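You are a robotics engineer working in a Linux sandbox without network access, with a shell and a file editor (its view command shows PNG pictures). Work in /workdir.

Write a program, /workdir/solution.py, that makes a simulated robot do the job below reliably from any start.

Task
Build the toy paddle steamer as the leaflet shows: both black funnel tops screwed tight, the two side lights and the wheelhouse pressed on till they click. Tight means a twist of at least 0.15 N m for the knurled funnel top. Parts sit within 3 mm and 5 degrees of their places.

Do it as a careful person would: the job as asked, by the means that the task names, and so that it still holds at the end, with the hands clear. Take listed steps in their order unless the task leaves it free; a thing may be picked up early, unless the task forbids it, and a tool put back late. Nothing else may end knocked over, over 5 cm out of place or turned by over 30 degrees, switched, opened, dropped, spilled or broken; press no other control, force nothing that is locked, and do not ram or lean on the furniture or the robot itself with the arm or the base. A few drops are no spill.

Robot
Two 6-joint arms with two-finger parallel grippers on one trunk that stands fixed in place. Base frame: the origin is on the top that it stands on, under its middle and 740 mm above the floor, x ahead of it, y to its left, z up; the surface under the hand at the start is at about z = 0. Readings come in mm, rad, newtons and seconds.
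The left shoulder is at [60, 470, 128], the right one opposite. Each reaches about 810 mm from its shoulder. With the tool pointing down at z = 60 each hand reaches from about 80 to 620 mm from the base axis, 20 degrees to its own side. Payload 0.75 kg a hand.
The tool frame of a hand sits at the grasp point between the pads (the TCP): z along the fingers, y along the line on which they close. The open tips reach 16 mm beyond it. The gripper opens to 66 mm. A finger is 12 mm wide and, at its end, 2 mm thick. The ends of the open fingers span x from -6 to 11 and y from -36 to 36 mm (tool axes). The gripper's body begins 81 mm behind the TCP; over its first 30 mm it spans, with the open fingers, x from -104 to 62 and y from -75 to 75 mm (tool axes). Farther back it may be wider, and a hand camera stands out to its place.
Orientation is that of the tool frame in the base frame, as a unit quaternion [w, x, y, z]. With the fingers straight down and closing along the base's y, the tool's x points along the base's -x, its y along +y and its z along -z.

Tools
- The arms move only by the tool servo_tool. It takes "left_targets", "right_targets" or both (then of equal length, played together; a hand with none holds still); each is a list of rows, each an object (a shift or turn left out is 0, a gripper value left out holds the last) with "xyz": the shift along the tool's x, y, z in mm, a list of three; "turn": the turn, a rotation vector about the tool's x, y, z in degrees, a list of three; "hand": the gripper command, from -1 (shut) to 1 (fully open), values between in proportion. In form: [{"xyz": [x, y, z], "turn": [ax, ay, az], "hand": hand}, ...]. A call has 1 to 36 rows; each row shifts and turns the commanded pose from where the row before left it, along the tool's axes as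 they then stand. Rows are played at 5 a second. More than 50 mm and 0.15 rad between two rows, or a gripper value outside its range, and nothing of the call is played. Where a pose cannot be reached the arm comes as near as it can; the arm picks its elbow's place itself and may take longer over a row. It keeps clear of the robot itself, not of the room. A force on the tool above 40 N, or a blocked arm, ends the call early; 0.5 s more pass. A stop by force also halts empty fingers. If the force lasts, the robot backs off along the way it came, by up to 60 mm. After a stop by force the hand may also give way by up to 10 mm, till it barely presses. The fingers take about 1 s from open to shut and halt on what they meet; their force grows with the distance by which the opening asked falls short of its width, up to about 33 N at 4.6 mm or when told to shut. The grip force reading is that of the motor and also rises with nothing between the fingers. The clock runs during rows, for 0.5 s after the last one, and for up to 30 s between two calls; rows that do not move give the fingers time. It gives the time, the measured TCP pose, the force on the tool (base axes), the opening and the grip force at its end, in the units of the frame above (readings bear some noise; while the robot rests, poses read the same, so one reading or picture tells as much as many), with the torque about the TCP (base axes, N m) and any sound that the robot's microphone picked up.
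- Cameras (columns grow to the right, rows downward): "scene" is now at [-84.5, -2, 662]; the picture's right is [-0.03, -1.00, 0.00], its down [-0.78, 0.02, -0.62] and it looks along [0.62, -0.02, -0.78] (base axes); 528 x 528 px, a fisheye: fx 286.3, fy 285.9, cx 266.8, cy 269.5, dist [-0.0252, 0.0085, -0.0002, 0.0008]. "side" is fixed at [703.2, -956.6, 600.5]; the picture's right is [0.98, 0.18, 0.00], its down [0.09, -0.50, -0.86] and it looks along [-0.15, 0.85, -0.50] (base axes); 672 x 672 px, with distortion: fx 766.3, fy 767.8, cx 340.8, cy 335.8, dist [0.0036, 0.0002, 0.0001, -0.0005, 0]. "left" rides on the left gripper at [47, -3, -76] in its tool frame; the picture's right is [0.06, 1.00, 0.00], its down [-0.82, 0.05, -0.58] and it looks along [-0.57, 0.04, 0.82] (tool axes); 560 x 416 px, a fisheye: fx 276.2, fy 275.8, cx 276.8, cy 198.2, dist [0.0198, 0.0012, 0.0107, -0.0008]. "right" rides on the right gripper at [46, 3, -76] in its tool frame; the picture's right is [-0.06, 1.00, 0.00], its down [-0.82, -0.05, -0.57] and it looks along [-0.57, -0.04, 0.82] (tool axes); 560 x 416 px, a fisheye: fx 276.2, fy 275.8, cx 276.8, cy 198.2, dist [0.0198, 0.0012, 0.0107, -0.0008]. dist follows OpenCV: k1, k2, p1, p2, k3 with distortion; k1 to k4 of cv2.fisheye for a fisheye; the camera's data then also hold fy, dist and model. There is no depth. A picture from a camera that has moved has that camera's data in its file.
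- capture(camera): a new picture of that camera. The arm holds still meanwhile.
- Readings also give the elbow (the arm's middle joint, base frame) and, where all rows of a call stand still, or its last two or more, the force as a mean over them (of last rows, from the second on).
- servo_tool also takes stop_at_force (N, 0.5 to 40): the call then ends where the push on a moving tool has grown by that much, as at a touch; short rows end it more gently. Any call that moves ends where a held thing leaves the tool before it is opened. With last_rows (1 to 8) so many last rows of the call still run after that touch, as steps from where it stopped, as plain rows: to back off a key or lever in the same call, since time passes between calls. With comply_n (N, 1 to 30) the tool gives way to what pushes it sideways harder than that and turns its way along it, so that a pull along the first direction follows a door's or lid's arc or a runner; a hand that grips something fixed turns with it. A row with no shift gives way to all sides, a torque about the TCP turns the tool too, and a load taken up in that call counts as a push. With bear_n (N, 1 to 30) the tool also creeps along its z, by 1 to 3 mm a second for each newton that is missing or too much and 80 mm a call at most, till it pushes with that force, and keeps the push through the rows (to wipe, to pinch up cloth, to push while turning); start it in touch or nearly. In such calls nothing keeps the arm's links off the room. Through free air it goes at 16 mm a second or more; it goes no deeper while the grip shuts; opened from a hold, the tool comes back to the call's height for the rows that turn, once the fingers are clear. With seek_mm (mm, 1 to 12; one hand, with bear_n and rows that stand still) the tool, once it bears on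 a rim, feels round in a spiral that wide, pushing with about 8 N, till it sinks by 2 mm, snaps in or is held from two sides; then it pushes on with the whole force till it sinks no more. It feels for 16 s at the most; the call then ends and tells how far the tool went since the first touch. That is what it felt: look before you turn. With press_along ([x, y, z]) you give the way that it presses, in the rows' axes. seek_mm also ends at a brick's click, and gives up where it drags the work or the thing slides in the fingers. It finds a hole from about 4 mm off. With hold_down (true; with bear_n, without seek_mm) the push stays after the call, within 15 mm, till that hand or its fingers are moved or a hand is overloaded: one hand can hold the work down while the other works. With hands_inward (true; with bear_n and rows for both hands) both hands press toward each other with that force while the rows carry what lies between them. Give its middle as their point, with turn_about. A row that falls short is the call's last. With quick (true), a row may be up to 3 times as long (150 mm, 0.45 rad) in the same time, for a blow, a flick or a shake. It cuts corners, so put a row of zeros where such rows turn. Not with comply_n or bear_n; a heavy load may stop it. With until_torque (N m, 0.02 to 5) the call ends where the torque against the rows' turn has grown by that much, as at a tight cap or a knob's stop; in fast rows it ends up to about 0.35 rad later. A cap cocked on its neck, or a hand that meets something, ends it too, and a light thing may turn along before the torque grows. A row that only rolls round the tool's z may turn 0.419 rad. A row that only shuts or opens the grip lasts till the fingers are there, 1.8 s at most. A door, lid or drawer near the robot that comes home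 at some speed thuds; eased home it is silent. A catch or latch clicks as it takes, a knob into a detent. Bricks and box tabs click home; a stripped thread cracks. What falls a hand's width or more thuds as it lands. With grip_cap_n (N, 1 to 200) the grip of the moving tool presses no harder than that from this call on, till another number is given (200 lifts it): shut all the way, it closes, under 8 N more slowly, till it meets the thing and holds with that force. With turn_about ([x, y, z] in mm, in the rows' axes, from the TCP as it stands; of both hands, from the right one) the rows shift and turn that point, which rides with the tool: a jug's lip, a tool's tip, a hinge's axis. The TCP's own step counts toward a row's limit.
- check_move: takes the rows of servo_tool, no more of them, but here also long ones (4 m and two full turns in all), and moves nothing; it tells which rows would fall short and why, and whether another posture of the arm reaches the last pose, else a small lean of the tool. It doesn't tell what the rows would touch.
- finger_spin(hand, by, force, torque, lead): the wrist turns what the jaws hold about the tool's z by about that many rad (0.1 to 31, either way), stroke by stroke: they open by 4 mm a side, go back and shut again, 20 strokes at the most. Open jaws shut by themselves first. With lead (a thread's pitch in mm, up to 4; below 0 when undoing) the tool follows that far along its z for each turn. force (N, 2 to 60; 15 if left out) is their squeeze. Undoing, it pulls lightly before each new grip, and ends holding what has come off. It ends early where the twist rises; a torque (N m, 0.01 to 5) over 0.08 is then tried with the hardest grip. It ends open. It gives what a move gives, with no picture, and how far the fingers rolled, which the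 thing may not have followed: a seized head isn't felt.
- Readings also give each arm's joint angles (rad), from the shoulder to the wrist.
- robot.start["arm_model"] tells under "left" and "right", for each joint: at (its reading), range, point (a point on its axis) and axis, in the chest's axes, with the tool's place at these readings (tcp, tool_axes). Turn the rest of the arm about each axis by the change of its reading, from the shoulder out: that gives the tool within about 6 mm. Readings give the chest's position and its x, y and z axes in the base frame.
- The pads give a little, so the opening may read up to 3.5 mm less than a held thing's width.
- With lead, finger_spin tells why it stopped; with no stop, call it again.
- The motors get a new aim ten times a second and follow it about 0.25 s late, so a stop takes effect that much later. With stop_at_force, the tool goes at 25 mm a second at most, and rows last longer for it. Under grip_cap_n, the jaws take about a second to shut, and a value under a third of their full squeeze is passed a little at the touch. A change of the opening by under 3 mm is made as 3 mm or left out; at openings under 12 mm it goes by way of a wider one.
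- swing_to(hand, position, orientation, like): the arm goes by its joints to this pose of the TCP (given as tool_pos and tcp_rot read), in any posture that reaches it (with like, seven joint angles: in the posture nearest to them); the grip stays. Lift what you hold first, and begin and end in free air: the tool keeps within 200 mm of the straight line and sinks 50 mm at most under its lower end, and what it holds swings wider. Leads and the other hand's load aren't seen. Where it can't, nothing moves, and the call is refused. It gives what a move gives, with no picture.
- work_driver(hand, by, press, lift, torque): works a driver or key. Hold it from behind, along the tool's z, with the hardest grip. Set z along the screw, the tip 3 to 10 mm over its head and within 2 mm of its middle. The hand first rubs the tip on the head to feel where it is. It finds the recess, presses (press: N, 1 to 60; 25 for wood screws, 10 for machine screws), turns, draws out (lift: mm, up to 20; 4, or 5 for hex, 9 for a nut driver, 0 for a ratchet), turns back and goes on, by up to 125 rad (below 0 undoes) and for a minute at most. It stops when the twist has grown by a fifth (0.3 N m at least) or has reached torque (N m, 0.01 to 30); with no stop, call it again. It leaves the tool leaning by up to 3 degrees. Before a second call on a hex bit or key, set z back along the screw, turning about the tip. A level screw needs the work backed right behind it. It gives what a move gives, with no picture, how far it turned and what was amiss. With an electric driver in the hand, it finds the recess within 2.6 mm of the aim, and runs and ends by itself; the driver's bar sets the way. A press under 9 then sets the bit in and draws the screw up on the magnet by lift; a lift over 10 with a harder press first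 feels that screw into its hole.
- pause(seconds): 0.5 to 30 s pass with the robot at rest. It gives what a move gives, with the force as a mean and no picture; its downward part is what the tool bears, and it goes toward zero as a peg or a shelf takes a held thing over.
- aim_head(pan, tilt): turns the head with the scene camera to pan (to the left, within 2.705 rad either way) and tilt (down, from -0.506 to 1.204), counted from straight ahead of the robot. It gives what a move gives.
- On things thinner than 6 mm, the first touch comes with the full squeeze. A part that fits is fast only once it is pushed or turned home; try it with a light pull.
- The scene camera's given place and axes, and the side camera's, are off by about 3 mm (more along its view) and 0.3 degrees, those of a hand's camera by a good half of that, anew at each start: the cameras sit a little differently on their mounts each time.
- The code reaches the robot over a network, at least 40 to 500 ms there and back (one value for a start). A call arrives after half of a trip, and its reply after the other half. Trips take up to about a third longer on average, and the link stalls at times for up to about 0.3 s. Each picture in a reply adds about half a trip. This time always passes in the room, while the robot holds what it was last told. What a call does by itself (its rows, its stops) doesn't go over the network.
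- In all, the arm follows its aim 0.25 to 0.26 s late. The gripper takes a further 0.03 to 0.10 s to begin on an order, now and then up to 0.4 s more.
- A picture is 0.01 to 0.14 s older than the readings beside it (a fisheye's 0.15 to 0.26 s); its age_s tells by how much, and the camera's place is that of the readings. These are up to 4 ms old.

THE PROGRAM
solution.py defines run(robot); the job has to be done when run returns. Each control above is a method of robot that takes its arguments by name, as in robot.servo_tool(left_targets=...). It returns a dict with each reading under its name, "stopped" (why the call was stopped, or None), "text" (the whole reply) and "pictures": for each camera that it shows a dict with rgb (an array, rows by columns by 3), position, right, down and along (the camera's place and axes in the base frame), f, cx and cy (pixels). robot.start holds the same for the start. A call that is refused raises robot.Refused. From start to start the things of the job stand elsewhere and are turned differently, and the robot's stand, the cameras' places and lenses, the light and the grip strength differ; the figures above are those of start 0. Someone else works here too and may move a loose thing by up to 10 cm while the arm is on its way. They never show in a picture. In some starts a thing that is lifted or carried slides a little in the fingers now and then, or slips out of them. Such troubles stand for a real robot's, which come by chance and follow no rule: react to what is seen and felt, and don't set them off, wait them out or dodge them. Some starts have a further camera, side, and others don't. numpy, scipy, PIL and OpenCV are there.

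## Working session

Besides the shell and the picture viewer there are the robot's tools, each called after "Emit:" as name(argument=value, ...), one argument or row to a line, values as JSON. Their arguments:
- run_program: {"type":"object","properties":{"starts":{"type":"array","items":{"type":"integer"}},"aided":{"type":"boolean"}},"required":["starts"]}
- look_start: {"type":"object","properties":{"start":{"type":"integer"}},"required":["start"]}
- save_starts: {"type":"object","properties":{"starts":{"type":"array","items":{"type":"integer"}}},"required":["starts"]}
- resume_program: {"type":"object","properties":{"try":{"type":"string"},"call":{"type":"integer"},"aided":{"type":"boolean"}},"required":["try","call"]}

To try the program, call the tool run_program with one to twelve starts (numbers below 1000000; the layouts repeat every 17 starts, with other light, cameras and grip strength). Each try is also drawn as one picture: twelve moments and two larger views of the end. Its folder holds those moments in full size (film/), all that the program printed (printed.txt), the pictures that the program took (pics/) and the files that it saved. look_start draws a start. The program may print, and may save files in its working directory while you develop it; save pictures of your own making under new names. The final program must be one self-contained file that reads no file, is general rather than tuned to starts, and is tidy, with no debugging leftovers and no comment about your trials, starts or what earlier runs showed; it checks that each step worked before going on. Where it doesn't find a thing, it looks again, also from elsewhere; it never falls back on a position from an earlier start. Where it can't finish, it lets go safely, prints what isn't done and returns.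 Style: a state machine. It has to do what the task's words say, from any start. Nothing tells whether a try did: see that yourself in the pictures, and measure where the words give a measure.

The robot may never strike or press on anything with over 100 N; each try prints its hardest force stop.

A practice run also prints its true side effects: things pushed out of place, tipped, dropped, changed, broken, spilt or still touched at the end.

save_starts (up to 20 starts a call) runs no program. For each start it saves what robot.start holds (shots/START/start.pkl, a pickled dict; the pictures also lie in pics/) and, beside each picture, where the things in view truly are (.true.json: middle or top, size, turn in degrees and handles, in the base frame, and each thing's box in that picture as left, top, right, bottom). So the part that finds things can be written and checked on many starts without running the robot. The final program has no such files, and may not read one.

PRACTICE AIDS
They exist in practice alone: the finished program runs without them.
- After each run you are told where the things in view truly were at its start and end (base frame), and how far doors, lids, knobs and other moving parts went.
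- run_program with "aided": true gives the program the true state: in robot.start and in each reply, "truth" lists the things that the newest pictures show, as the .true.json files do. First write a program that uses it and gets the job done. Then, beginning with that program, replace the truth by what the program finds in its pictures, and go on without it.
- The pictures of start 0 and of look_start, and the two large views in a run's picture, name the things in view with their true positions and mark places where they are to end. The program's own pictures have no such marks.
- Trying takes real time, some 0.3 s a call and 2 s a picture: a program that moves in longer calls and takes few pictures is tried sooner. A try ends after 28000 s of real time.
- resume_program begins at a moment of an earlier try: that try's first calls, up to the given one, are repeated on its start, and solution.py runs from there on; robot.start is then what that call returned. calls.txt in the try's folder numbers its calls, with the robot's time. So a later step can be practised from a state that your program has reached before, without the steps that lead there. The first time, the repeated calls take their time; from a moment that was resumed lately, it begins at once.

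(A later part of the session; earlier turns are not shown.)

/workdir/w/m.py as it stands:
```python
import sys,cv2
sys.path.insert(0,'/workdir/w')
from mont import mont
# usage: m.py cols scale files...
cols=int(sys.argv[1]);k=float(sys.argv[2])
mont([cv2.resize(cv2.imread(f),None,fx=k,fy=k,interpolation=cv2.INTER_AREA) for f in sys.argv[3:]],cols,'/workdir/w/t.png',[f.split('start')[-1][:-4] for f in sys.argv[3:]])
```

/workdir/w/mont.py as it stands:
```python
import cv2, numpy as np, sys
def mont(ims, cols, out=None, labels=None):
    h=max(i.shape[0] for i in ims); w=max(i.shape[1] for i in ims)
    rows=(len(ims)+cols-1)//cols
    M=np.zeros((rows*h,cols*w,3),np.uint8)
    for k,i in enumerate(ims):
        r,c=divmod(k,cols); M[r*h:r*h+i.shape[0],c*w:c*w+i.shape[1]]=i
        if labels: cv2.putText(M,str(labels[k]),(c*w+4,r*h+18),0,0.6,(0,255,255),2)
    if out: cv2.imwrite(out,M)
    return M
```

```bash
cd /workdir; cat src/j_plan.py
```

```text
# ---------------------------------------------------------------------------
# Planning: postures, paths, grips and places to set things down
# ---------------------------------------------------------------------------

HAND_RADII = BALLS[:, 3] + np.interp(-BALLS[:, 2], (-5, 80), (0, 4))
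BODY_RADII = np.r_[HAND_RADII, LINK_RADII]
PARKED = solve(pose((300, 0, 110)) @ DOWN)
LIFT, DRAW_IN = np.array([0, -1, 0, 0, 1, 0]), np.array([0, -1, 1, 0, 0, 0])
ASCENTS, DETOURS = (0, 35, 70, 110, 160), np.array([(0, 0), (0.15, 0), (0, 0.35), (0.2, 0.5), (0.4, 0.8)])
SPARE_TO_TAKE, SPARE_TO_LEAVE = 10.0, 8.0
WORST_COST, RESTAGING_COST, BRUSHING_COST = 9.0, 3.5, 100.0
RAKE = 30.0


def opened(width, spare):
    return np.minimum(width + spare, FULL_OPENING)


def awkwardness(arm, q, care=0):
    """How little the arm likes these postures; infinite where it cannot take them.

    Work that needs care is best done upright, with no load on the soft roll joint of the forearm.
    """
    lean = np.arccos(np.clip(-chain(q + arm.joints.offset)[6][..., 2, 2], -1, 1))
    cost = ((np.maximum(0.8 - q[..., 2], 0) / 0.25) ** 2 + (0.6 + care) * q[..., 3] ** 2 + (q[..., 5] / 3) ** 2
            + (np.maximum(0.7 - q[..., 4], 0) / 0.3) ** 2 + (np.maximum(q[..., 4] - 1.9, 0) / 0.15) ** 2
            + (np.maximum(np.abs(q[..., 5]) - 2.6, 0) / 0.2) ** 2 + (1.8 + care / 2) * lean ** 2
            + (np.maximum(220 - wrist_reach(q), 0) / 35) ** 2)
    return np.where(arm.leeway(q) > 0, cost, np.inf)


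def crowding(gap):
    """The cost of the gaps that the balls of a hand leave; no move is planned that would brush against something."""
    graze = np.maximum(0.8 - gap.min(-1), 0)
    cost = np.minimum(0.25 * np.exp(-np.maximum(gap, 0) / 2.5).sum(-1), 4) + 3 * graze + BRUSHING_COST * (graze > 2)
    return np.where(graze < 4.5, cost, np.inf)


def densely(corners, spacing=7.0):
    """Postures along straight lines between the corners, about so many mm apart."""
    legs = [np.linspace(a, b, 2 + int(norm((b - a) * (600, 600, 400, 250, 250, 120)) / spacing))[1:]
            for a, b in zip(corners, corners[1:])]
    return np.vstack([corners[0]] + legs)


def ascent(arm, q, height):
    """Postures that raise the tool straight up, and lean it outward where the arm would not reach."""
    T = arm.frames(q)[2]
    axis = unit(np.cross(T[:3, 3] - arm.shoulder[:3, 3], UP))
    heights, leans = np.meshgrid(np.linspace(0, height, 1 + int(np.ceil(height / 15))), np.arange(0, 1, 0.02), indexing="ij")
    options = arm.angles(nudged(T, np.concatenate([heights[..., None] * UP, leans[..., None] * axis], -1)))
    able = options[..., 2] > min(0.7, q[2]) - 0.01
    postures = options[np.arange(len(options)), able.argmax(1)]
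    return np.vstack([q, postures[(arm.leeway(postures) > 0) & able.any(1)]])


class Carry:
    """How to take a thing, and where to set it down on the way if it cannot go straight to its seat."""

    def __init__(self, arm, thing, costs, onward, stop=None):
        total = costs + onward
        same, number = np.unravel_index(total.argmin(), total.shape)
        self.arm, self.thing, self.stop, self.cost = arm, thing, stop, total.min()
        self.grip, self.width = thing.kind.same[same] @ thing.kind.grips[number], thing.kind.widths[number]


class Planner:
    """Chooses the cheapest moves; when restless, as after a failure, it blurs the costs to find others."""

    def __init__(self, world):
        self.world = world
        self.restless, self.random = 0, np.random.default_rng(0)

    def balls(self, arm, q, opening):
        return np.concatenate([apply(arm.frames(q)[2], hand_centres(opening)), arm.link_centres(q)], -2)

    def gaps(self, centres, radii, placed, most=12.0):
        return np.minimum(gaps(placed, centres, radii, most), centres[..., 2] - radii)

    def rate(self, arm, stages, widths, spare, placed, care=0):
        """The cost of each of many moves through the stages; they grip at the first, and look from the last."""
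        q = arm.angles(np.array(stages))
        cost = awkwardness(arm, q, care).max(0)
        able = cost < WORST_COST
        q, widths = q[:, able], np.broadcast_to(widths, cost.shape)[able]
        centres = np.concatenate([self.balls(arm, q, opened(widths, spare)), self.balls(arm, q[:1], widths)])
        cost[able] += crowding(self.gaps(centres, BODY_RADII, placed).min(0))
        sight = apply(stages[-1][able], np.linspace(arm.mount[:3, 3], TIP, 10)[:-1])
        cost[able] += 0.2 * (12 - np.maximum(gaps(placed, sight, 0, 12.0).min(-1), 0))
        return np.where(able, cost + self.restless * self.random.random(cost.shape) ** 0.3, np.inf)

    def rate_visits(self, arm, thing, tools, widths, spare, rise, care):
        """The cost of backing off from each tool pose, and of rising from it."""
        stages = [tools, backed(tools, 20), backed(tools, thing.kind.hover), raised(tools, rise / 2), raised(tools, rise)]
        return self.rate(arm, stages, widths, spare, self.world.placed(thing), care)

    def grip_costs(self, arm, thing, T, spare, rise, care=0, tilt=np.eye(4)):
        """The costs of a thing's grips when it is at a pose, for each of its poses that look the same."""
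        kind = thing.kind
        own = gaps([(kind.shape, np.eye(4))], apply(kind.grips, hand_centres(opened(kind.widths, spare))), HAND_RADII)
        tools = (T @ kind.same @ tilt)[:, None] @ kind.grips
        costs = self.rate_visits(arm, thing, tools, kind.widths, spare, rise, care)
        return costs + np.where(own.min(1) > 1, kind.dislikes / 2, np.inf)

    def rise(self, thing):
        """How far a thing has to be lifted to be clear of whatever it lies in."""
        heights = np.arange(0, 150, 5.0)
        points = apply(raised(thing.pose(), heights), thing.kind.probes)
        near = gaps(self.world.placed(thing), points, 0).min(1) < 9
        return max(25.0, heights[near].max(initial=0) + 5)

    def seat_costs(self, arm, step):
        """The least cost of seating a step's part, for each of its grips."""
        thing, seat = self.world.things[step.part], self.world.seat(step)
        costs = np.min([self.grip_costs(arm, thing, raised(seat, drop), SPARE_TO_LEAVE, step.slide + 12 - drop, step.care).min(0)
                        + drop / 8 for drop in {0, step.drop / 2, step.drop}], 0)
        return np.where((thing.kind.grips[:, 2, 2] < -0.999) | (step.fastening != SCREWED), costs, np.inf)

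    def stops(self, thing):
        """Poses in which a thing could be set down for a new grip, near either arm and between them.

        They keep well within the table, which is at least as wide as the arms' feet are apart.
        """
        x, y = grid(np.arange(330, 620, 20), np.arange(-520, 521, 20))
        reach = np.array([np.hypot(x - arm.shoulder[0, 3], y - arm.shoulder[1, 3]) for arm in self.world.arms])
        way = np.hypot(x - thing.pose()[0, 3], y - thing.pose()[1, 3])
        found = []
        for rest in thing.kind.rests:
            for yaw in [0] if thing.kind.round and rest[2, 2] > 0.5 else rad(np.arange(0, 360, 45)):
                poses = pose(np.c_[x, y, 0 * x]) @ turn(2, yaw) @ rest
                probes = thing.kind.probes[::1 + len(thing.kind.probes) // 25]
                room = gaps(self.world.placed(thing), apply(poses, probes), 0, 60.0).min(1)
                for unhandy in (*np.abs(reach - 400), reach.max(0)):
                    cost = np.where(room > 20, 0.3 * unhandy + 0.05 * way - room, np.inf)
                    found += [poses[cost.argmin()]] * bool(cost.min() < np.inf)
        return found

    def carry(self, step):
        """The first leg of the cheapest way to bring a step's part to its seat; None if there is none."""
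        arms, thing = self.world.arms, self.world.things[step.part]
        here = [self.grip_costs(arm, thing, thing.pose(), SPARE_TO_TAKE, self.rise(thing)) for arm in arms]
        seat = np.array([self.seat_costs(arm, step) for arm in arms])
        options = [Carry(arm, thing, here[n], seat[n]) for n, arm in enumerate(arms)]
        stands_alone = thing.kind != MAST and thing.parent is None
        if min(option.cost for option in options) > RESTAGING_COST + 1 and seat.min() < BRUSHING_COST and stands_alone:
            stops = self.stops(thing)
            leaving = np.array([[np.min([self.grip_costs(arm, thing, stop, SPARE_TO_LEAVE, 25, 0, tilt).min(0) + cost
                                         for tilt, cost in thing.kind.landings(stop)], 0) for arm in arms] for stop in stops])
            taking = np.array([[self.grip_costs(arm, thing, stop, SPARE_TO_TAKE, 25).min(0) for arm in arms] for stop in stops])
            onward = (taking + seat).min((1, 2))
            onward = np.minimum(onward, ((taking[:, None] + leaving).min((2, 3)) + onward).min(1) + RESTAGING_COST)
            options += [Carry(arm, thing, here[n], leaving[k, n] + onward[k] + RESTAGING_COST, stop)
                        for k, stop in enumerate(stops) for n, arm in enumerate(arms)]
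        best = min(options, key=lambda option: option.cost)
        return best if best.cost < BRUSHING_COST else None

    def raking(self, thing):
        """An arm, and two tool poses between which the shut fingertips sweep a thing out into the open."""
        placed = self.world.placed(thing)
        points, middle = (apply(thing.pose(), own) for own in (thing.kind.probes, thing.kind.shape.centre))
        bearing, swing, lean, bite = grid(rad(np.arange(0, 360, 20)), rad([-30, 0, 30]), rad(np.arange(0, 56, 9)), (2, 5, 9))
        ways = turn(2, bearing)[:, :3, 0]
        behind = ((middle - points) @ ways.T).max(0)[:, None] + 8
        tips = middle - behind * ways + np.outer(points[:, 2].max() - middle[2] - bite, UP)
        room = gaps(placed, apply(pose(np.multiply.outer((0.2, 0.5, 1), RAKE * ways) + 2 * UP), points), 0, 30.0).min(-1)
        best = BRUSHING_COST, None, None, None
        for arm in self.world.arms:
            out = middle - arm.shoulder[:3, 3]
            starts = pose(tips) @ turn(2, heading(out) + swing) @ turn(1, -lean) @ DOWN @ pose(-TIP - (4, 0, 0))
            halfway, ends = (pose(share * (behind + RAKE) * ways) @ starts for share in (0.5, 1))
            cost = self.rate(arm, [starts, raised(starts, 35)], 0, 0, self.world.placed())
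            cost += self.rate(arm, [halfway, ends], 0, 0, placed)
            cost += np.where(room.min(0) > -1, 2 * ways @ unit(out) - room[1:].sum(0) / 6 - bite / 2, np.inf)
            if cost.min() < best[0]:
                best = cost.min(), arm, starts[cost.argmin()], ends[cost.argmin()]
        return best[1:]

    def placings(self, arm, goals, rise, care):
        """Of goals for the held thing, each a pose, a tilt from it and a cost, the few that suit the hand best."""
        thing = arm.held
        options = [(T @ same, tilt, cost) for T, tilt, cost in goals for same in thing.kind.same]
        poses, tilts, costs = map(np.array, zip(*options))
        costs = costs + self.rate_visits(arm, thing, poses @ tilts @ inverse(thing.local), arm.width, SPARE_TO_LEAVE, rise, care)
        return [(poses[k], tilts[k]) for k in np.argsort(costs)[:6] if costs[k] < np.inf]

    def viewpoint(self, point, distance, tried=(), arms=None):
        """An arm and a tool pose for a clear look at a point, unlike the camera places already tried."""
        best = np.inf, None, None
        placed = self.world.placed()
        for arm in arms or self.world.arms:
            swing, lean, far = grid(rad(np.arange(-60, 61, 20)), rad(np.arange(0, 56, 9)), distance * np.array([1, 1.3]))
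            azimuth = heading(point - arm.shoulder[:3, 3]) + swing
            tools = backed(pose(point) @ turn(2, azimuth) @ turn(1, -lean) @ DOWN, far)
            q = arm.angles(tools)
            eyes = (tools @ arm.camera.local)[:, :3, 3]
            cost = awkwardness(arm, q) + far / distance + np.where(eyes[:, 0] > 150, 0, np.inf)
            cost += np.where(self.gaps(self.balls(arm, q, FULL_OPENING), BODY_RADII, placed, 25.0).min(1) > 20, 0, np.inf)
            for eye in tried:
                cost += 4 * np.exp(-(np.linalg.norm(eyes - eye, axis=1) / 70) ** 2)
            for k in np.flatnonzero(cost < np.inf):
                sight = point - eyes[k]
                cost[k] += 3 * (Hits(placed, eyes[k], unit(sight)[None]).depth[0] < norm(sight) - 40)
            if cost.min() < best[0]:
                best = cost.min(), arm, tools[cost.argmin()]
        return best[1:]

    def peek(self, arm, over):
        """A tool pose near one over the boat, from which the held part hides less of the boat."""
        world, thing = self.world, arm.held
        shift, spin = grid(np.arange(-80, 81, 20.0), np.arange(-0.9, 1, 0.3))
        twists = np.c_[np.outer(shift, world.hull.pose()[:3, 1]), np.outer(spin, UP)]
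        stages = [nudged(over, share * twists) for share in (0.5, 1)]
        placed = world.placed(thing)
        cost = 0.3 * self.rate(arm, stages, arm.width, 0, placed) + np.abs(shift) / 150 + np.abs(spin) / 3
        room = gaps(placed, apply(np.array(stages) @ thing.local, thing.kind.probes), 0).min((0, 2))
        points = apply(inverse(stages[-1] @ arm.mount) @ world.hull.pose(), HULL.probes)
        rays = unit(points).reshape(-1, 3)
        near = [(shape, inverse(arm.camera.pose()) @ T) for shape, T in [thing.placed()] + arm.placed()[-2:]]
        shown = (Hits(near, np.zeros(3), rays).body < 0) & (rays[:, 2] > 0.7) & (np.abs(rays[:, 1]) < 0.62)
        worth = (shown.reshape(len(shift), -1) / (points ** 2).sum(2)).sum(1)
        return stages[-1][np.where(room > 6, cost - np.log(worth + 1e-6), np.inf).argmin()]

    def path(self, arm, goal, opening):
        """Postures, one for each row, that take an arm and its load to a goal; slow where it is tight."""
        world = self.world
        load = [arm.held] if arm.held else []
        placed = world.placed(*load) + world.other(arm).placed()
        floor = 40 if world.things["mast"].found else 100
        radii = np.r_[BODY_RADII, np.full(sum(len(thing.kind.probes) for thing in load), 2.0)]
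        lowest = np.where(radii > 30, 0, radii + floor)
        best = -np.inf, None
        for up, down, detour in sorted(zip(*grid(ASCENTS, ASCENTS, range(len(DETOURS)))), key=lambda k: np.dot(k, (1, 1, 60))):
            up, down = (densely(ascent(arm, q, height)) for q, height in ((arm.q, up), (goal, down)))
            aside = np.clip(np.array([up[-1], down[-1]]) + DETOURS[detour] @ [LIFT, DRAW_IN], LOWEST - 0.05, HIGHEST)
            q = np.vstack([up, densely([up[-1], *aside, down[-1]]), down[::-1]])
            if wrist_reach(q).min() < min(100, *wrist_reach(q[[0, -1]])):
                continue
            tools = arm.frames(q)[2]
            centres = np.concatenate([self.balls(arm, q, opening)]
                                     + [apply(tools @ thing.local, thing.kind.probes) for thing in load], 1)
            clear = gaps(placed, centres, radii, 60.0).min(1)
            gap = np.minimum(clear, (centres[..., 2] - lowest).min(1))
            steps = np.linalg.norm(np.diff(centres, axis=0), axis=2).max(1)
            way = np.r_[0, np.cumsum(steps)]
            needed = np.minimum(18, np.minimum(gap[0] + 0.15 * way, gap[-1] + 0.15 * (way[-1] - way)) - 2.5)
            upright = np.r_[:len(up), -len(down):0]
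            needed[upright] = np.minimum(needed[upright], 4)
            margin = (gap - needed).min()
            if margin > best[0] and clear.min() > min(3, clear[0], clear[-1]) - 2.5:
                best = margin, q, tools, steps / (9 + 0.6 * np.maximum(gap[1:], 0))
            if best[0] >= 0:
                break
        if best[0] < -12:
            return None
        _, q, tools, rows = best
        turns = np.linalg.norm(rotvec(tools[1:, :3, :3] @ np.swapaxes(tools[:-1, :3, :3], 1, 2)), axis=1)
        clock = np.r_[0, np.cumsum(np.maximum(rows, turns / 0.125) + 1e-6)]
        ticks = np.linspace(0, clock[-1], 2 + int(clock[-1]))[1:]
        return np.array([np.interp(ticks, clock, angles) for angles in q.T]).T
```

```bash
cd /workdir/w; R=../runs/027_start36; python m.py 2 0.55 $R/v104.jpg $R/v106.jpg $R/v107.jpg $R/v109.jpg $R/v112.jpg $R/v116.jpg
```

```text
(no output)
```

View /workdir/w/t.png

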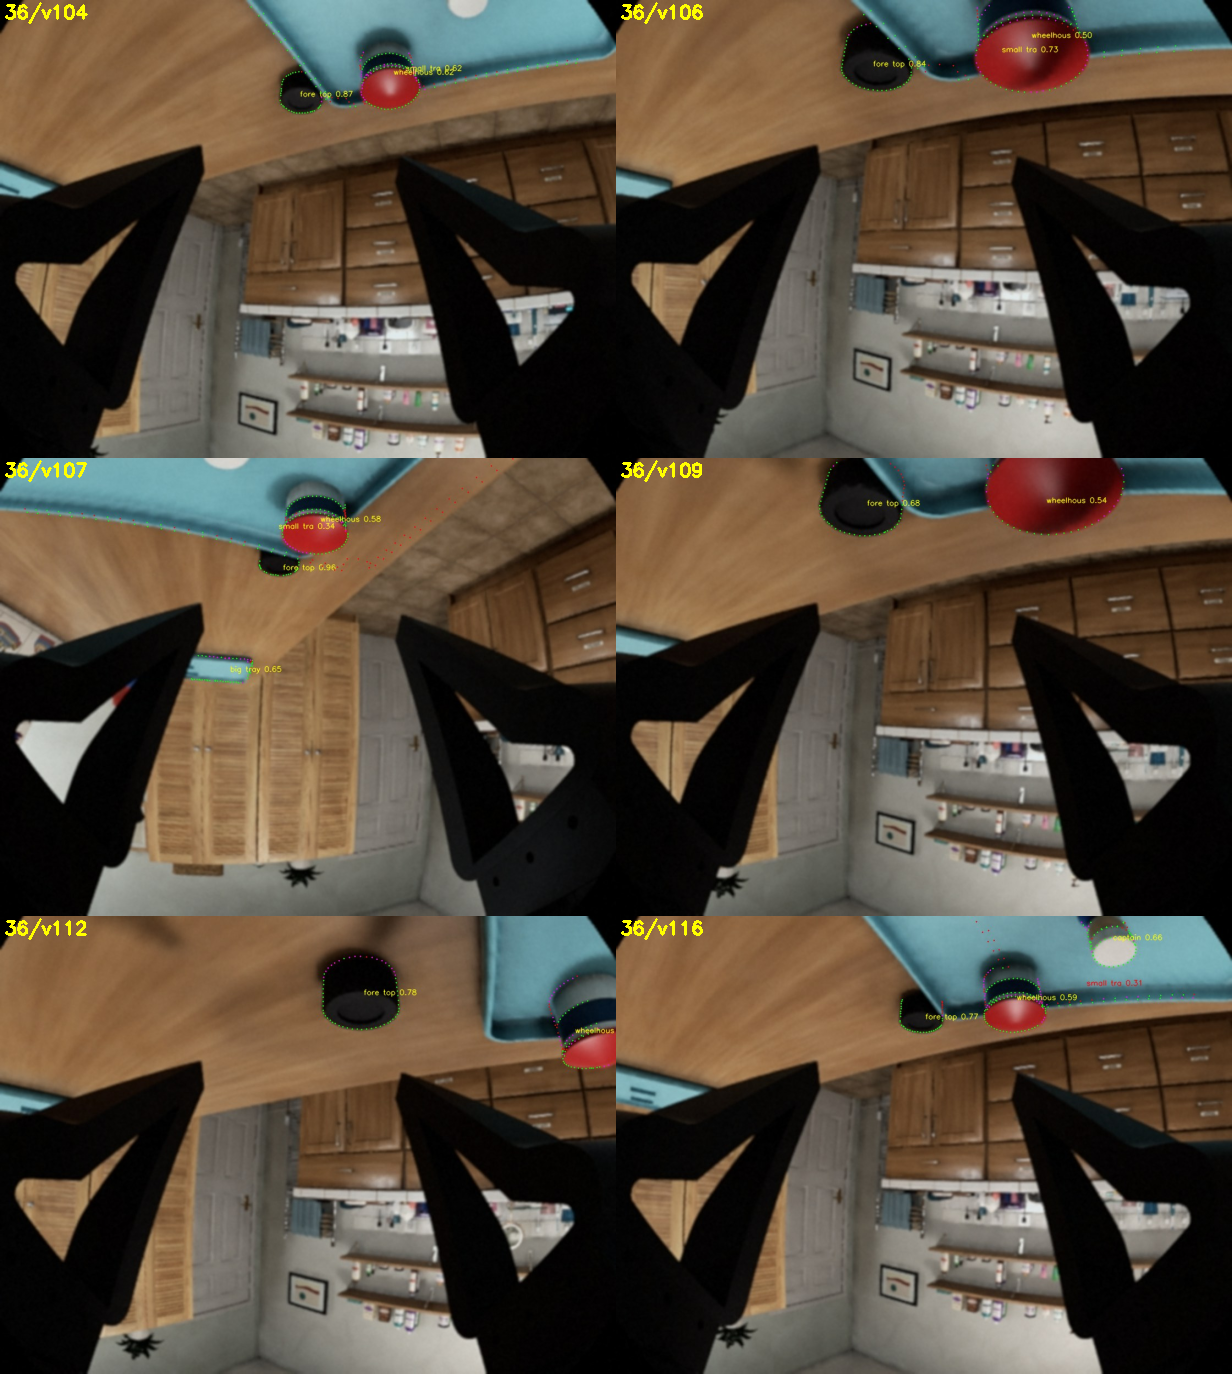

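```bash
cd /workdir; cat src/e_parts.py; cat w/core.py
```

```text
# ---------------------------------------------------------------------------
# The toy's parts (x toward the bow, z up), how they rest and how to hold them
# ---------------------------------------------------------------------------

DOWN = turn(1, np.pi)
SPINS = turn(2, rad(np.arange(0, 360, 15)))
HALF_TURNS = turn(2, np.array([0, np.pi]))
NO_TURN = np.eye(4)[None]
PAD_MIDDLE = 3.0


class Kind:
    """A sort of thing: its shape, the patches of paint that give it away, and its grips.

    A patch is {paint: (x, z, area)}. A pinch is (x, z, width, dislike); depth is how far
    along the fingers it lies. A thing without spins is round, and with a length it can also
    be held end to end. Rough is how far the shape may be from the real one.
    """

    def __init__(self, shape, patches, pinches=(), depth=13, spins=None, rests=(), rough=0.15, length=0,
                 across=PAD_MIDDLE, hover=45.0):
        self.shape, self.patches, self.rough, self.hover = shape, patches, rough, hover
        self.large = bool(shape.radius > 65)
        self.round = spins is None and bool(pinches)
        self.same = SPINS if self.round else NO_TURN
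        self.rests = [raised(T, -apply(T, shape.points)[:, 2].min()) for T in rests or [np.eye(4)]]
        self.probes = shape.points[np.unique(shape.points // 9, axis=0, return_index=True)[1]]
        if pinches:
            spins = NO_TURN if spins is None else spins
            tilts = rad(np.arange(-140, 141, 10) if self.round else np.arange(-60, 61, 10))
            pinch, spin, tilt = grid(np.arange(len(pinches)), np.arange(len(spins)), tilts)
            x, z, self.widths, self.dislikes = np.array(pinches, float)[pinch].T
            self.grips = pose(np.c_[x, 0 * x, z]) @ spins[spin] @ turn(1, -tilt) @ DOWN
            if length:
                ends = pose((0, 0, length / 2)) @ turn(0, np.array([1, -1]) * np.pi / 2) @ DOWN
                self.grips = np.concatenate([self.grips, ends])
                self.widths, self.dislikes = np.r_[self.widths, length, length], np.r_[self.dislikes, 1, 1]
            self.grips = self.grips @ pose((-across, 0, -depth))

    def landings(self, rest):
        """Tilts from a resting pose at which a thing may be let go, with their costs; it rights itself."""
        if not self.round or rest[2, 2] < 0.5:
            return [(UPRIGHT, 0.5 * self.round)]
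        radius = self.shape.high[0]
        angle = min(0.35, 0.55 * np.arctan2(radius, self.shape.centre[2]))
        return [(UPRIGHT, 0)] + [(raised(turn(1, side * angle), radius * np.sin(angle)), 0.8) for side in (-1, 1)]


UPRIGHT, LYING, INVERTED = np.eye(4), turn(1, np.pi / 2), turn(1, np.pi)
ROD_X, ROD_TOP, TRAY_FLOOR = 28, 134.5, 4
ROD_HOLES = [(-ROD_X, 0, 4.9, HOLE), (ROD_X, 0, 4.9, HOLE)]
BOILER_HOLE = (0, 0, 14.7, HOLE)


def hull_shape():
    plan = np.array(mirrored([(-88, 50), (75, 50), (95, 48), (117, 42.7), (140, 33.1), (156, 23.3),
                              (165, 16.3), (174.8, 0)]))
    inset = np.c_[np.where(plan[:, 0] > 150, 1, -1 * (plan[:, 0] < 0)), np.sign(plan[:, 1])]
    solids = [prism(plan, 20.4, 33, BLUE, BOILER_HOLE, (57, 40, 9.3, RED), (57, -40, 9.3, GREEN)),
              prism(plan - inset, 0, 30, RED)]
    for side in (-1, 1):
        fork = (side * 28.4, side * 41.3)
        solids += [box((-144, -88), fork, (6.5, 24.5), RED), box((-144, -134.5), fork, (24.5, 37), RED),
                   box((-123, -88), fork, (24.5, 32.5), RED), rod(3.1, 33, 42, STEEL, 57, side * 40),
                   Lathe([(0, 33, STEEL), (4.55, 33, STEEL), (4.55, 123, STEEL), (4, 124, STEEL),
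                          (4, ROD_TOP - 1, STEEL), (3, ROD_TOP, STEEL), (0, ROD_TOP, STEEL)], side * ROD_X, 0, 3)]
    return Shape(*solids)


def deck_shape():
    plan = mirrored([(-82.2, 29.2), (110, 29.2), (124, 27.9), (135, 23.8), (147, 16.6), (154, 9.8), (158.8, 0)])
    socket = Lathe([(0, 8, TAN), (7.6, 8, TAN), (7.6, 27.4, TAN), (4.3, 27.4, TAN), (0, 27.4, HOLE)], 139.3)
    return Shape(prism(plan, 0, 8, TAN, BOILER_HOLE, *ROD_HOLES), socket,
                 rod(3, 8, 15.7, TAN, -69), rod(3, 8, 15.7, TAN, 108))


def tray_shape(x, y, *fittings):
    walls = [box((12 - x, x - 12), (side * y, side * (y - 3)), (1, 13.1), TEAL, spacing=7) for side in (-1, 1)]
    walls += [box((side * x, side * (x - 3)), (12 - y, y - 12), (1, 13.1), TEAL, spacing=7) for side in (-1, 1)]
    return Shape(prism(rounded(-x, x, y, 12), 0, TRAY_FLOOR, TEAL, spacing=7), *walls, *fittings)


def lathe(*profile, spacing=2.0):
    return Shape(Lathe(profile, spacing=spacing))


def flat_pinches(places, middle, z, width):
    return [(x, z, width, ((x - middle) / 45) ** 2) for x in places]


def light_kind(paint):
    shape = lathe((0, 0, HOLE), (3.5, 0, HOLE), (7.9, 0, paint), (7.9, 15, paint), (5.8, 21.7, paint),
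                  (0, 22.8, paint), spacing=1.5)
    return Kind(shape, {paint: (0, 11, 300)}, [(0, 10, 16, 0)], rests=[UPRIGHT, LYING], length=22.8)


def figure_kind(paint, cap):
    shape = lathe((0, 0, paint), (9.25, 0, paint), (9.25, 14.4, paint), (7.2, 24, paint), (8, 26.5, SKIN),
                  (8, 32, SKIN), (8.4, 32.1, WHITE), (cap, 37.5, WHITE), (0, 37.5, WHITE))
    return Kind(shape, {paint: (0, 11, 280)}, [(0, 13, 18.5, 0), (0, 33, 16.5, 1.5)], rests=[UPRIGHT, LYING])


def mast_shape():
    pole = Lathe([(0, 0, PALE), (4, 0, PALE), (4, 46, PALE), (9, 46, BLUE), (9, 57.8, BLUE),
                  (4, 57.8, BLUE), (4, 99, PALE), (3, 100, PALE), (0, 100, PALE)])
    flag = [(x, y, z) for x, z in ((-3, 77), (-3, 96), (-25, 85.5), (-25, 86.5)) for y in (-0.7, 0.7)]
    return Shape(pole, Block(flag, RED, spacing=1.2))


HULL = Kind(hull_shape(), {BLUE: (30, 32, 20000)},
            [(x, z, 9.1, z / 80 + 3 * (x < 0)) for x in (-ROD_X, ROD_X) for z in (52, 97, 132.5)], 8, SPINS)
BOILER = Kind(lathe((0, 0, GREY), (13.8, 0, GREY), (13.8, 35.5, GREY), (10.8, 41, GREY), (6.1, 41, GREY),
                    (0, 41, ORANGE)), {ORANGE: (0, 41, 115), GREY: (0, 21, 950)}, [(0, 31, 28, 0)], rests=[UPRIGHT, LYING])
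WHEEL = Kind(Shape(rod(23.2, -24.7, 24.7, YELLOW, spacing=3), rod(4.1, 24.7, 41, WHITE), rod(4.1, -41, -24.7, WHITE)),
             {YELLOW: (0, 0, 2200)}, [(0, 0, 46, 0)], depth=3, rests=[LYING], rough=0.3)
WHEEL.same = np.concatenate([SPINS, INVERTED @ SPINS])
DECK = Kind(deck_shape(), {TAN: (35, 7, 11000)}, flat_pinches(range(-60, 106, 15), 35, 3.5, 58.4), 15, HALF_TURNS)
CABIN = Kind(Shape(prism(rounded(-46.2, 88.1, 23.2, 6), 0, 34, WHITE, BOILER_HOLE, *ROD_HOLES)),
             {WHITE: (23, 25, 6500)}, flat_pinches(range(-30, 76, 15), 25, 22, 46.4), 13, HALF_TURNS)
ROOF = Kind(Shape(prism(rounded(-52, 94.1, 28, 7.7), 0, 7.2, BLUE, *ROD_HOLES), rod(3.8, 7.2, 17.3, BLUE, 72)),
            {BLUE: (21, 6, 7500)}, flat_pinches(range(-30, 76, 15), 21, 3.0, 56), 15, HALF_TURNS)
FUNNEL = Kind(lathe((0, 0, HOLE), (5, 0, HOLE), (11.8, 0, YELLOW), (11.8, 39, YELLOW), (10.8, 40, YELLOW),
                    (5, 40, YELLOW), (0, 40, HOLE)),
              {YELLOW: (0, 20, 800)}, [(0, 24, 23.6, 0)], rests=[UPRIGHT, LYING])
TOP = Kind(lathe(*[(r, z, GLOSSY_BLACK) for r, z in ((0, 0), (14.25, 0), (14.25, 14.5), (13.2, 15.5), (0, 15.5))]),
           {BLACK: (0, 8, 720), GLOSSY_BLACK: (0, 8, 720)}, [(0, 8, 28.5, 0)], depth=11, rests=[UPRIGHT, LYING],
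           across=0, hover=30)
HOUSE = Kind(lathe((0, 0, PALE), (16.4, 0, PALE), (16.4, 11.7, PALE), (16.4, 21.6, BLACK), (16.4, 24.2, PALE),
                   (17.4, 24.2, RED), (17.4, 25.4, RED), (8.3, 29, RED), (0, 29.8, RED)),
             {RED: (0, 27, 780)}, [(0, 12, 32.8, 0)], rests=[UPRIGHT, LYING])
RING = Kind(lathe(*[(12.7 + 4.5 * np.sin(a), 4.5 - 4.5 * np.cos(a), ORANGE) for a in np.linspace(0, 2 * np.pi, 17)]),
            {ORANGE: (0, 4.5, 650)}, [(0, 3.5, 34, 0)], depth=15)
MAST = Kind(mast_shape(), {BLUE: (0, 52, 250)}, [(0, 51, 18, 0), (0, 70, 8, 1.5)], spins=SPINS)
SMALL_TRAY = Kind(tray_shape(130.3, 100.2, rod(9, 4, 24, TEAL, -92, 60)), {TEAL: (0, 5, 42000)}, rough=3)
BIG_TRAY = Kind(tray_shape(145, 133.2), {TEAL: (0, 5, 50000)}, rough=3)
EASEL = Kind(Shape(box((0, 188), (-210, 210), (0, 2), PALE, spacing=8),
                   Block([(x + t, y, z) for x, z in ((188, 0), (44, 260)) for t in (0, 3) for y in (-210, 210)],
                         PALE, spacing=8)), {PALE: (70, 2, 55000)}, rough=3)
BIN = Kind(Shape(Block([(x, y, 0) for x, y in rounded(-119, 119, 77, 20)]
                       + [(x, y, 60) for x, y in rounded(-135, 135, 106, 25)], BLUE, spacing=8),
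                 box((-115, 115), (-85, 85), (55, 72), UNSEEN, spacing=30)), {BLUE: (0, 35, 35000)}, rough=5)
TRAYS, PLATES = (SMALL_TRAY, BIG_TRAY), (DECK, ROOF)
FURNITURE = TRAYS + (EASEL, BIN)

THINGS = {
    "hull": HULL, "big tray": BIG_TRAY, "small tray": SMALL_TRAY, "easel": EASEL, "first bin": BIN, "second bin": BIN,
    "boiler": BOILER, "paddle wheel": WHEEL, "deck": DECK, "cabin": CABIN, "roof": ROOF,
    "green light": light_kind(GREEN), "red light": light_kind(RED), "aft funnel": FUNNEL, "fore funnel": FUNNEL,
    "aft top": TOP, "fore top": TOP, "wheelhouse": HOUSE, "sailor": figure_kind(GREEN, 6.6),
    "captain": figure_kind(BLUE, 8.3), "life ring": RING, "mast": MAST,
}


class Step:
    """One step of the leaflet: a part's seat on another, and how far it slides down to get there.

    Drop is how much of that way it may go on its own where the fingers cannot follow.
    """

    def __init__(self, part, base, place, slide, fastening=None, drop=0, axes=UPRIGHT):
        self.part, self.base, self.seat = part, base, pose(place) @ axes
        self.slide, self.fastening, self.drop = slide, fastening, drop
        self.care = 6 if fastening else 1


PRESSED, SCREWED = "pressed", "screwed"
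HULL_STEPS = [
    Step("boiler", "hull", (0, 0, 20.4), 12.6, drop=8),
    Step("paddle wheel", "hull", (-128.2, 0, 29), 30, axes=turn(0, np.pi / 2)),
    Step("green light", "hull", (57, -40, 33), 9, PRESSED),
    Step("red light", "hull", (57, 40, 33), 9, PRESSED),
    Step("deck", "hull", (0, 0, 33.6), ROD_TOP - 33.6, drop=8),
    Step("cabin", "hull", (0, 0, 41.7), ROD_TOP - 41.7),
    Step("roof", "hull", (0, 0, 76.2), ROD_TOP - 76.2, drop=4),
]
TOPSIDE_STEPS = [
    Step("aft funnel", "hull", (-ROD_X, 0, 83.5), ROD_TOP - 83.5),
    Step("fore funnel", "hull", (ROD_X, 0, 83.5), ROD_TOP - 83.5),
    Step("aft top", "hull", (-ROD_X, 0, 123.5), ROD_TOP - 123.5, SCREWED),
    Step("fore top", "hull", (ROD_X, 0, 123.5), ROD_TOP - 123.5, SCREWED),
    Step("wheelhouse", "roof", (72, 0, 7.2), 10.1, PRESSED),
    Step("sailor", "deck", (-69, 0, 8), 7.7),
    Step("captain", "deck", (108, 0, 8), 7.7),
    Step("life ring", "deck", (139.3, 0, 8), 19.4, drop=12),
    Step("mast", "deck", (139.3, 0, 8), 19.4),
]
STEPS = HULL_STEPS + TOPSIDE_STEPS
import glob,os
for _f in sorted(glob.glob('/workdir/src/[a-z]_*.py'))+['/workdir/w/dev.py']:
    exec(compile(open(_f).read(),os.path.basename(_f),'exec'))
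np.set_printoptions(precision=2,suppress=True,linewidth=200)
VERBOSE=[False]
def dlog(*a):
    if VERBOSE[0]: print(*a)
def load(f):
    return load_job(zlib.decompress(open(f,'rb').read()),None)[0]
def calls(run):
    out=[];f=open(run+'/calls.pkl','rb')
    while True:
        try: out.append(pickle.load(f))
        except EOFError: return out
import json
def picture_of(run,n):
    job,_,c,_=load_job(zlib.decompress(open(f'{run}/w{n:03d}.pkl','rb').read()),None)
    cs=[x for x in calls(run) if x[0]>c]
    cap=next(x for x in cs if x[1]=='capture');name=cap[2]['camera'];data=dict(cap[3]['pictures'][name])
    for x in cs:
        if x is cap: break
        for a in job.world.arms: a.note(x[3])
    js=[f for f in sorted(glob.glob(f'{run}/pics/*_{name}.json')) if np.allclose(json.load(open(f))['position'],data['position'],atol=.06)]
    same=[x for x in calls(run) if x[1]=='capture' and x[2]['camera']==name and np.allclose(x[3]['pictures'][name]['position'],data['position'],atol=.06)]
    k=[x[0] for x in same].index(cap[0])
    data['rgb']=cv2.imread(js[k-len(same)][:-5]+'.png')[:,:,::-1].copy()
    return job,name,data
def replay(run,n,stock=True):
    run=run if run[0] in './' else '/workdir/runs/'+run
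    job,name,data=picture_of(run,n)
    view=job.world.view(name,data)
    if stock: view.take_stock(next(a for a in job.world.arms if a.name==name))
    return job,view
```

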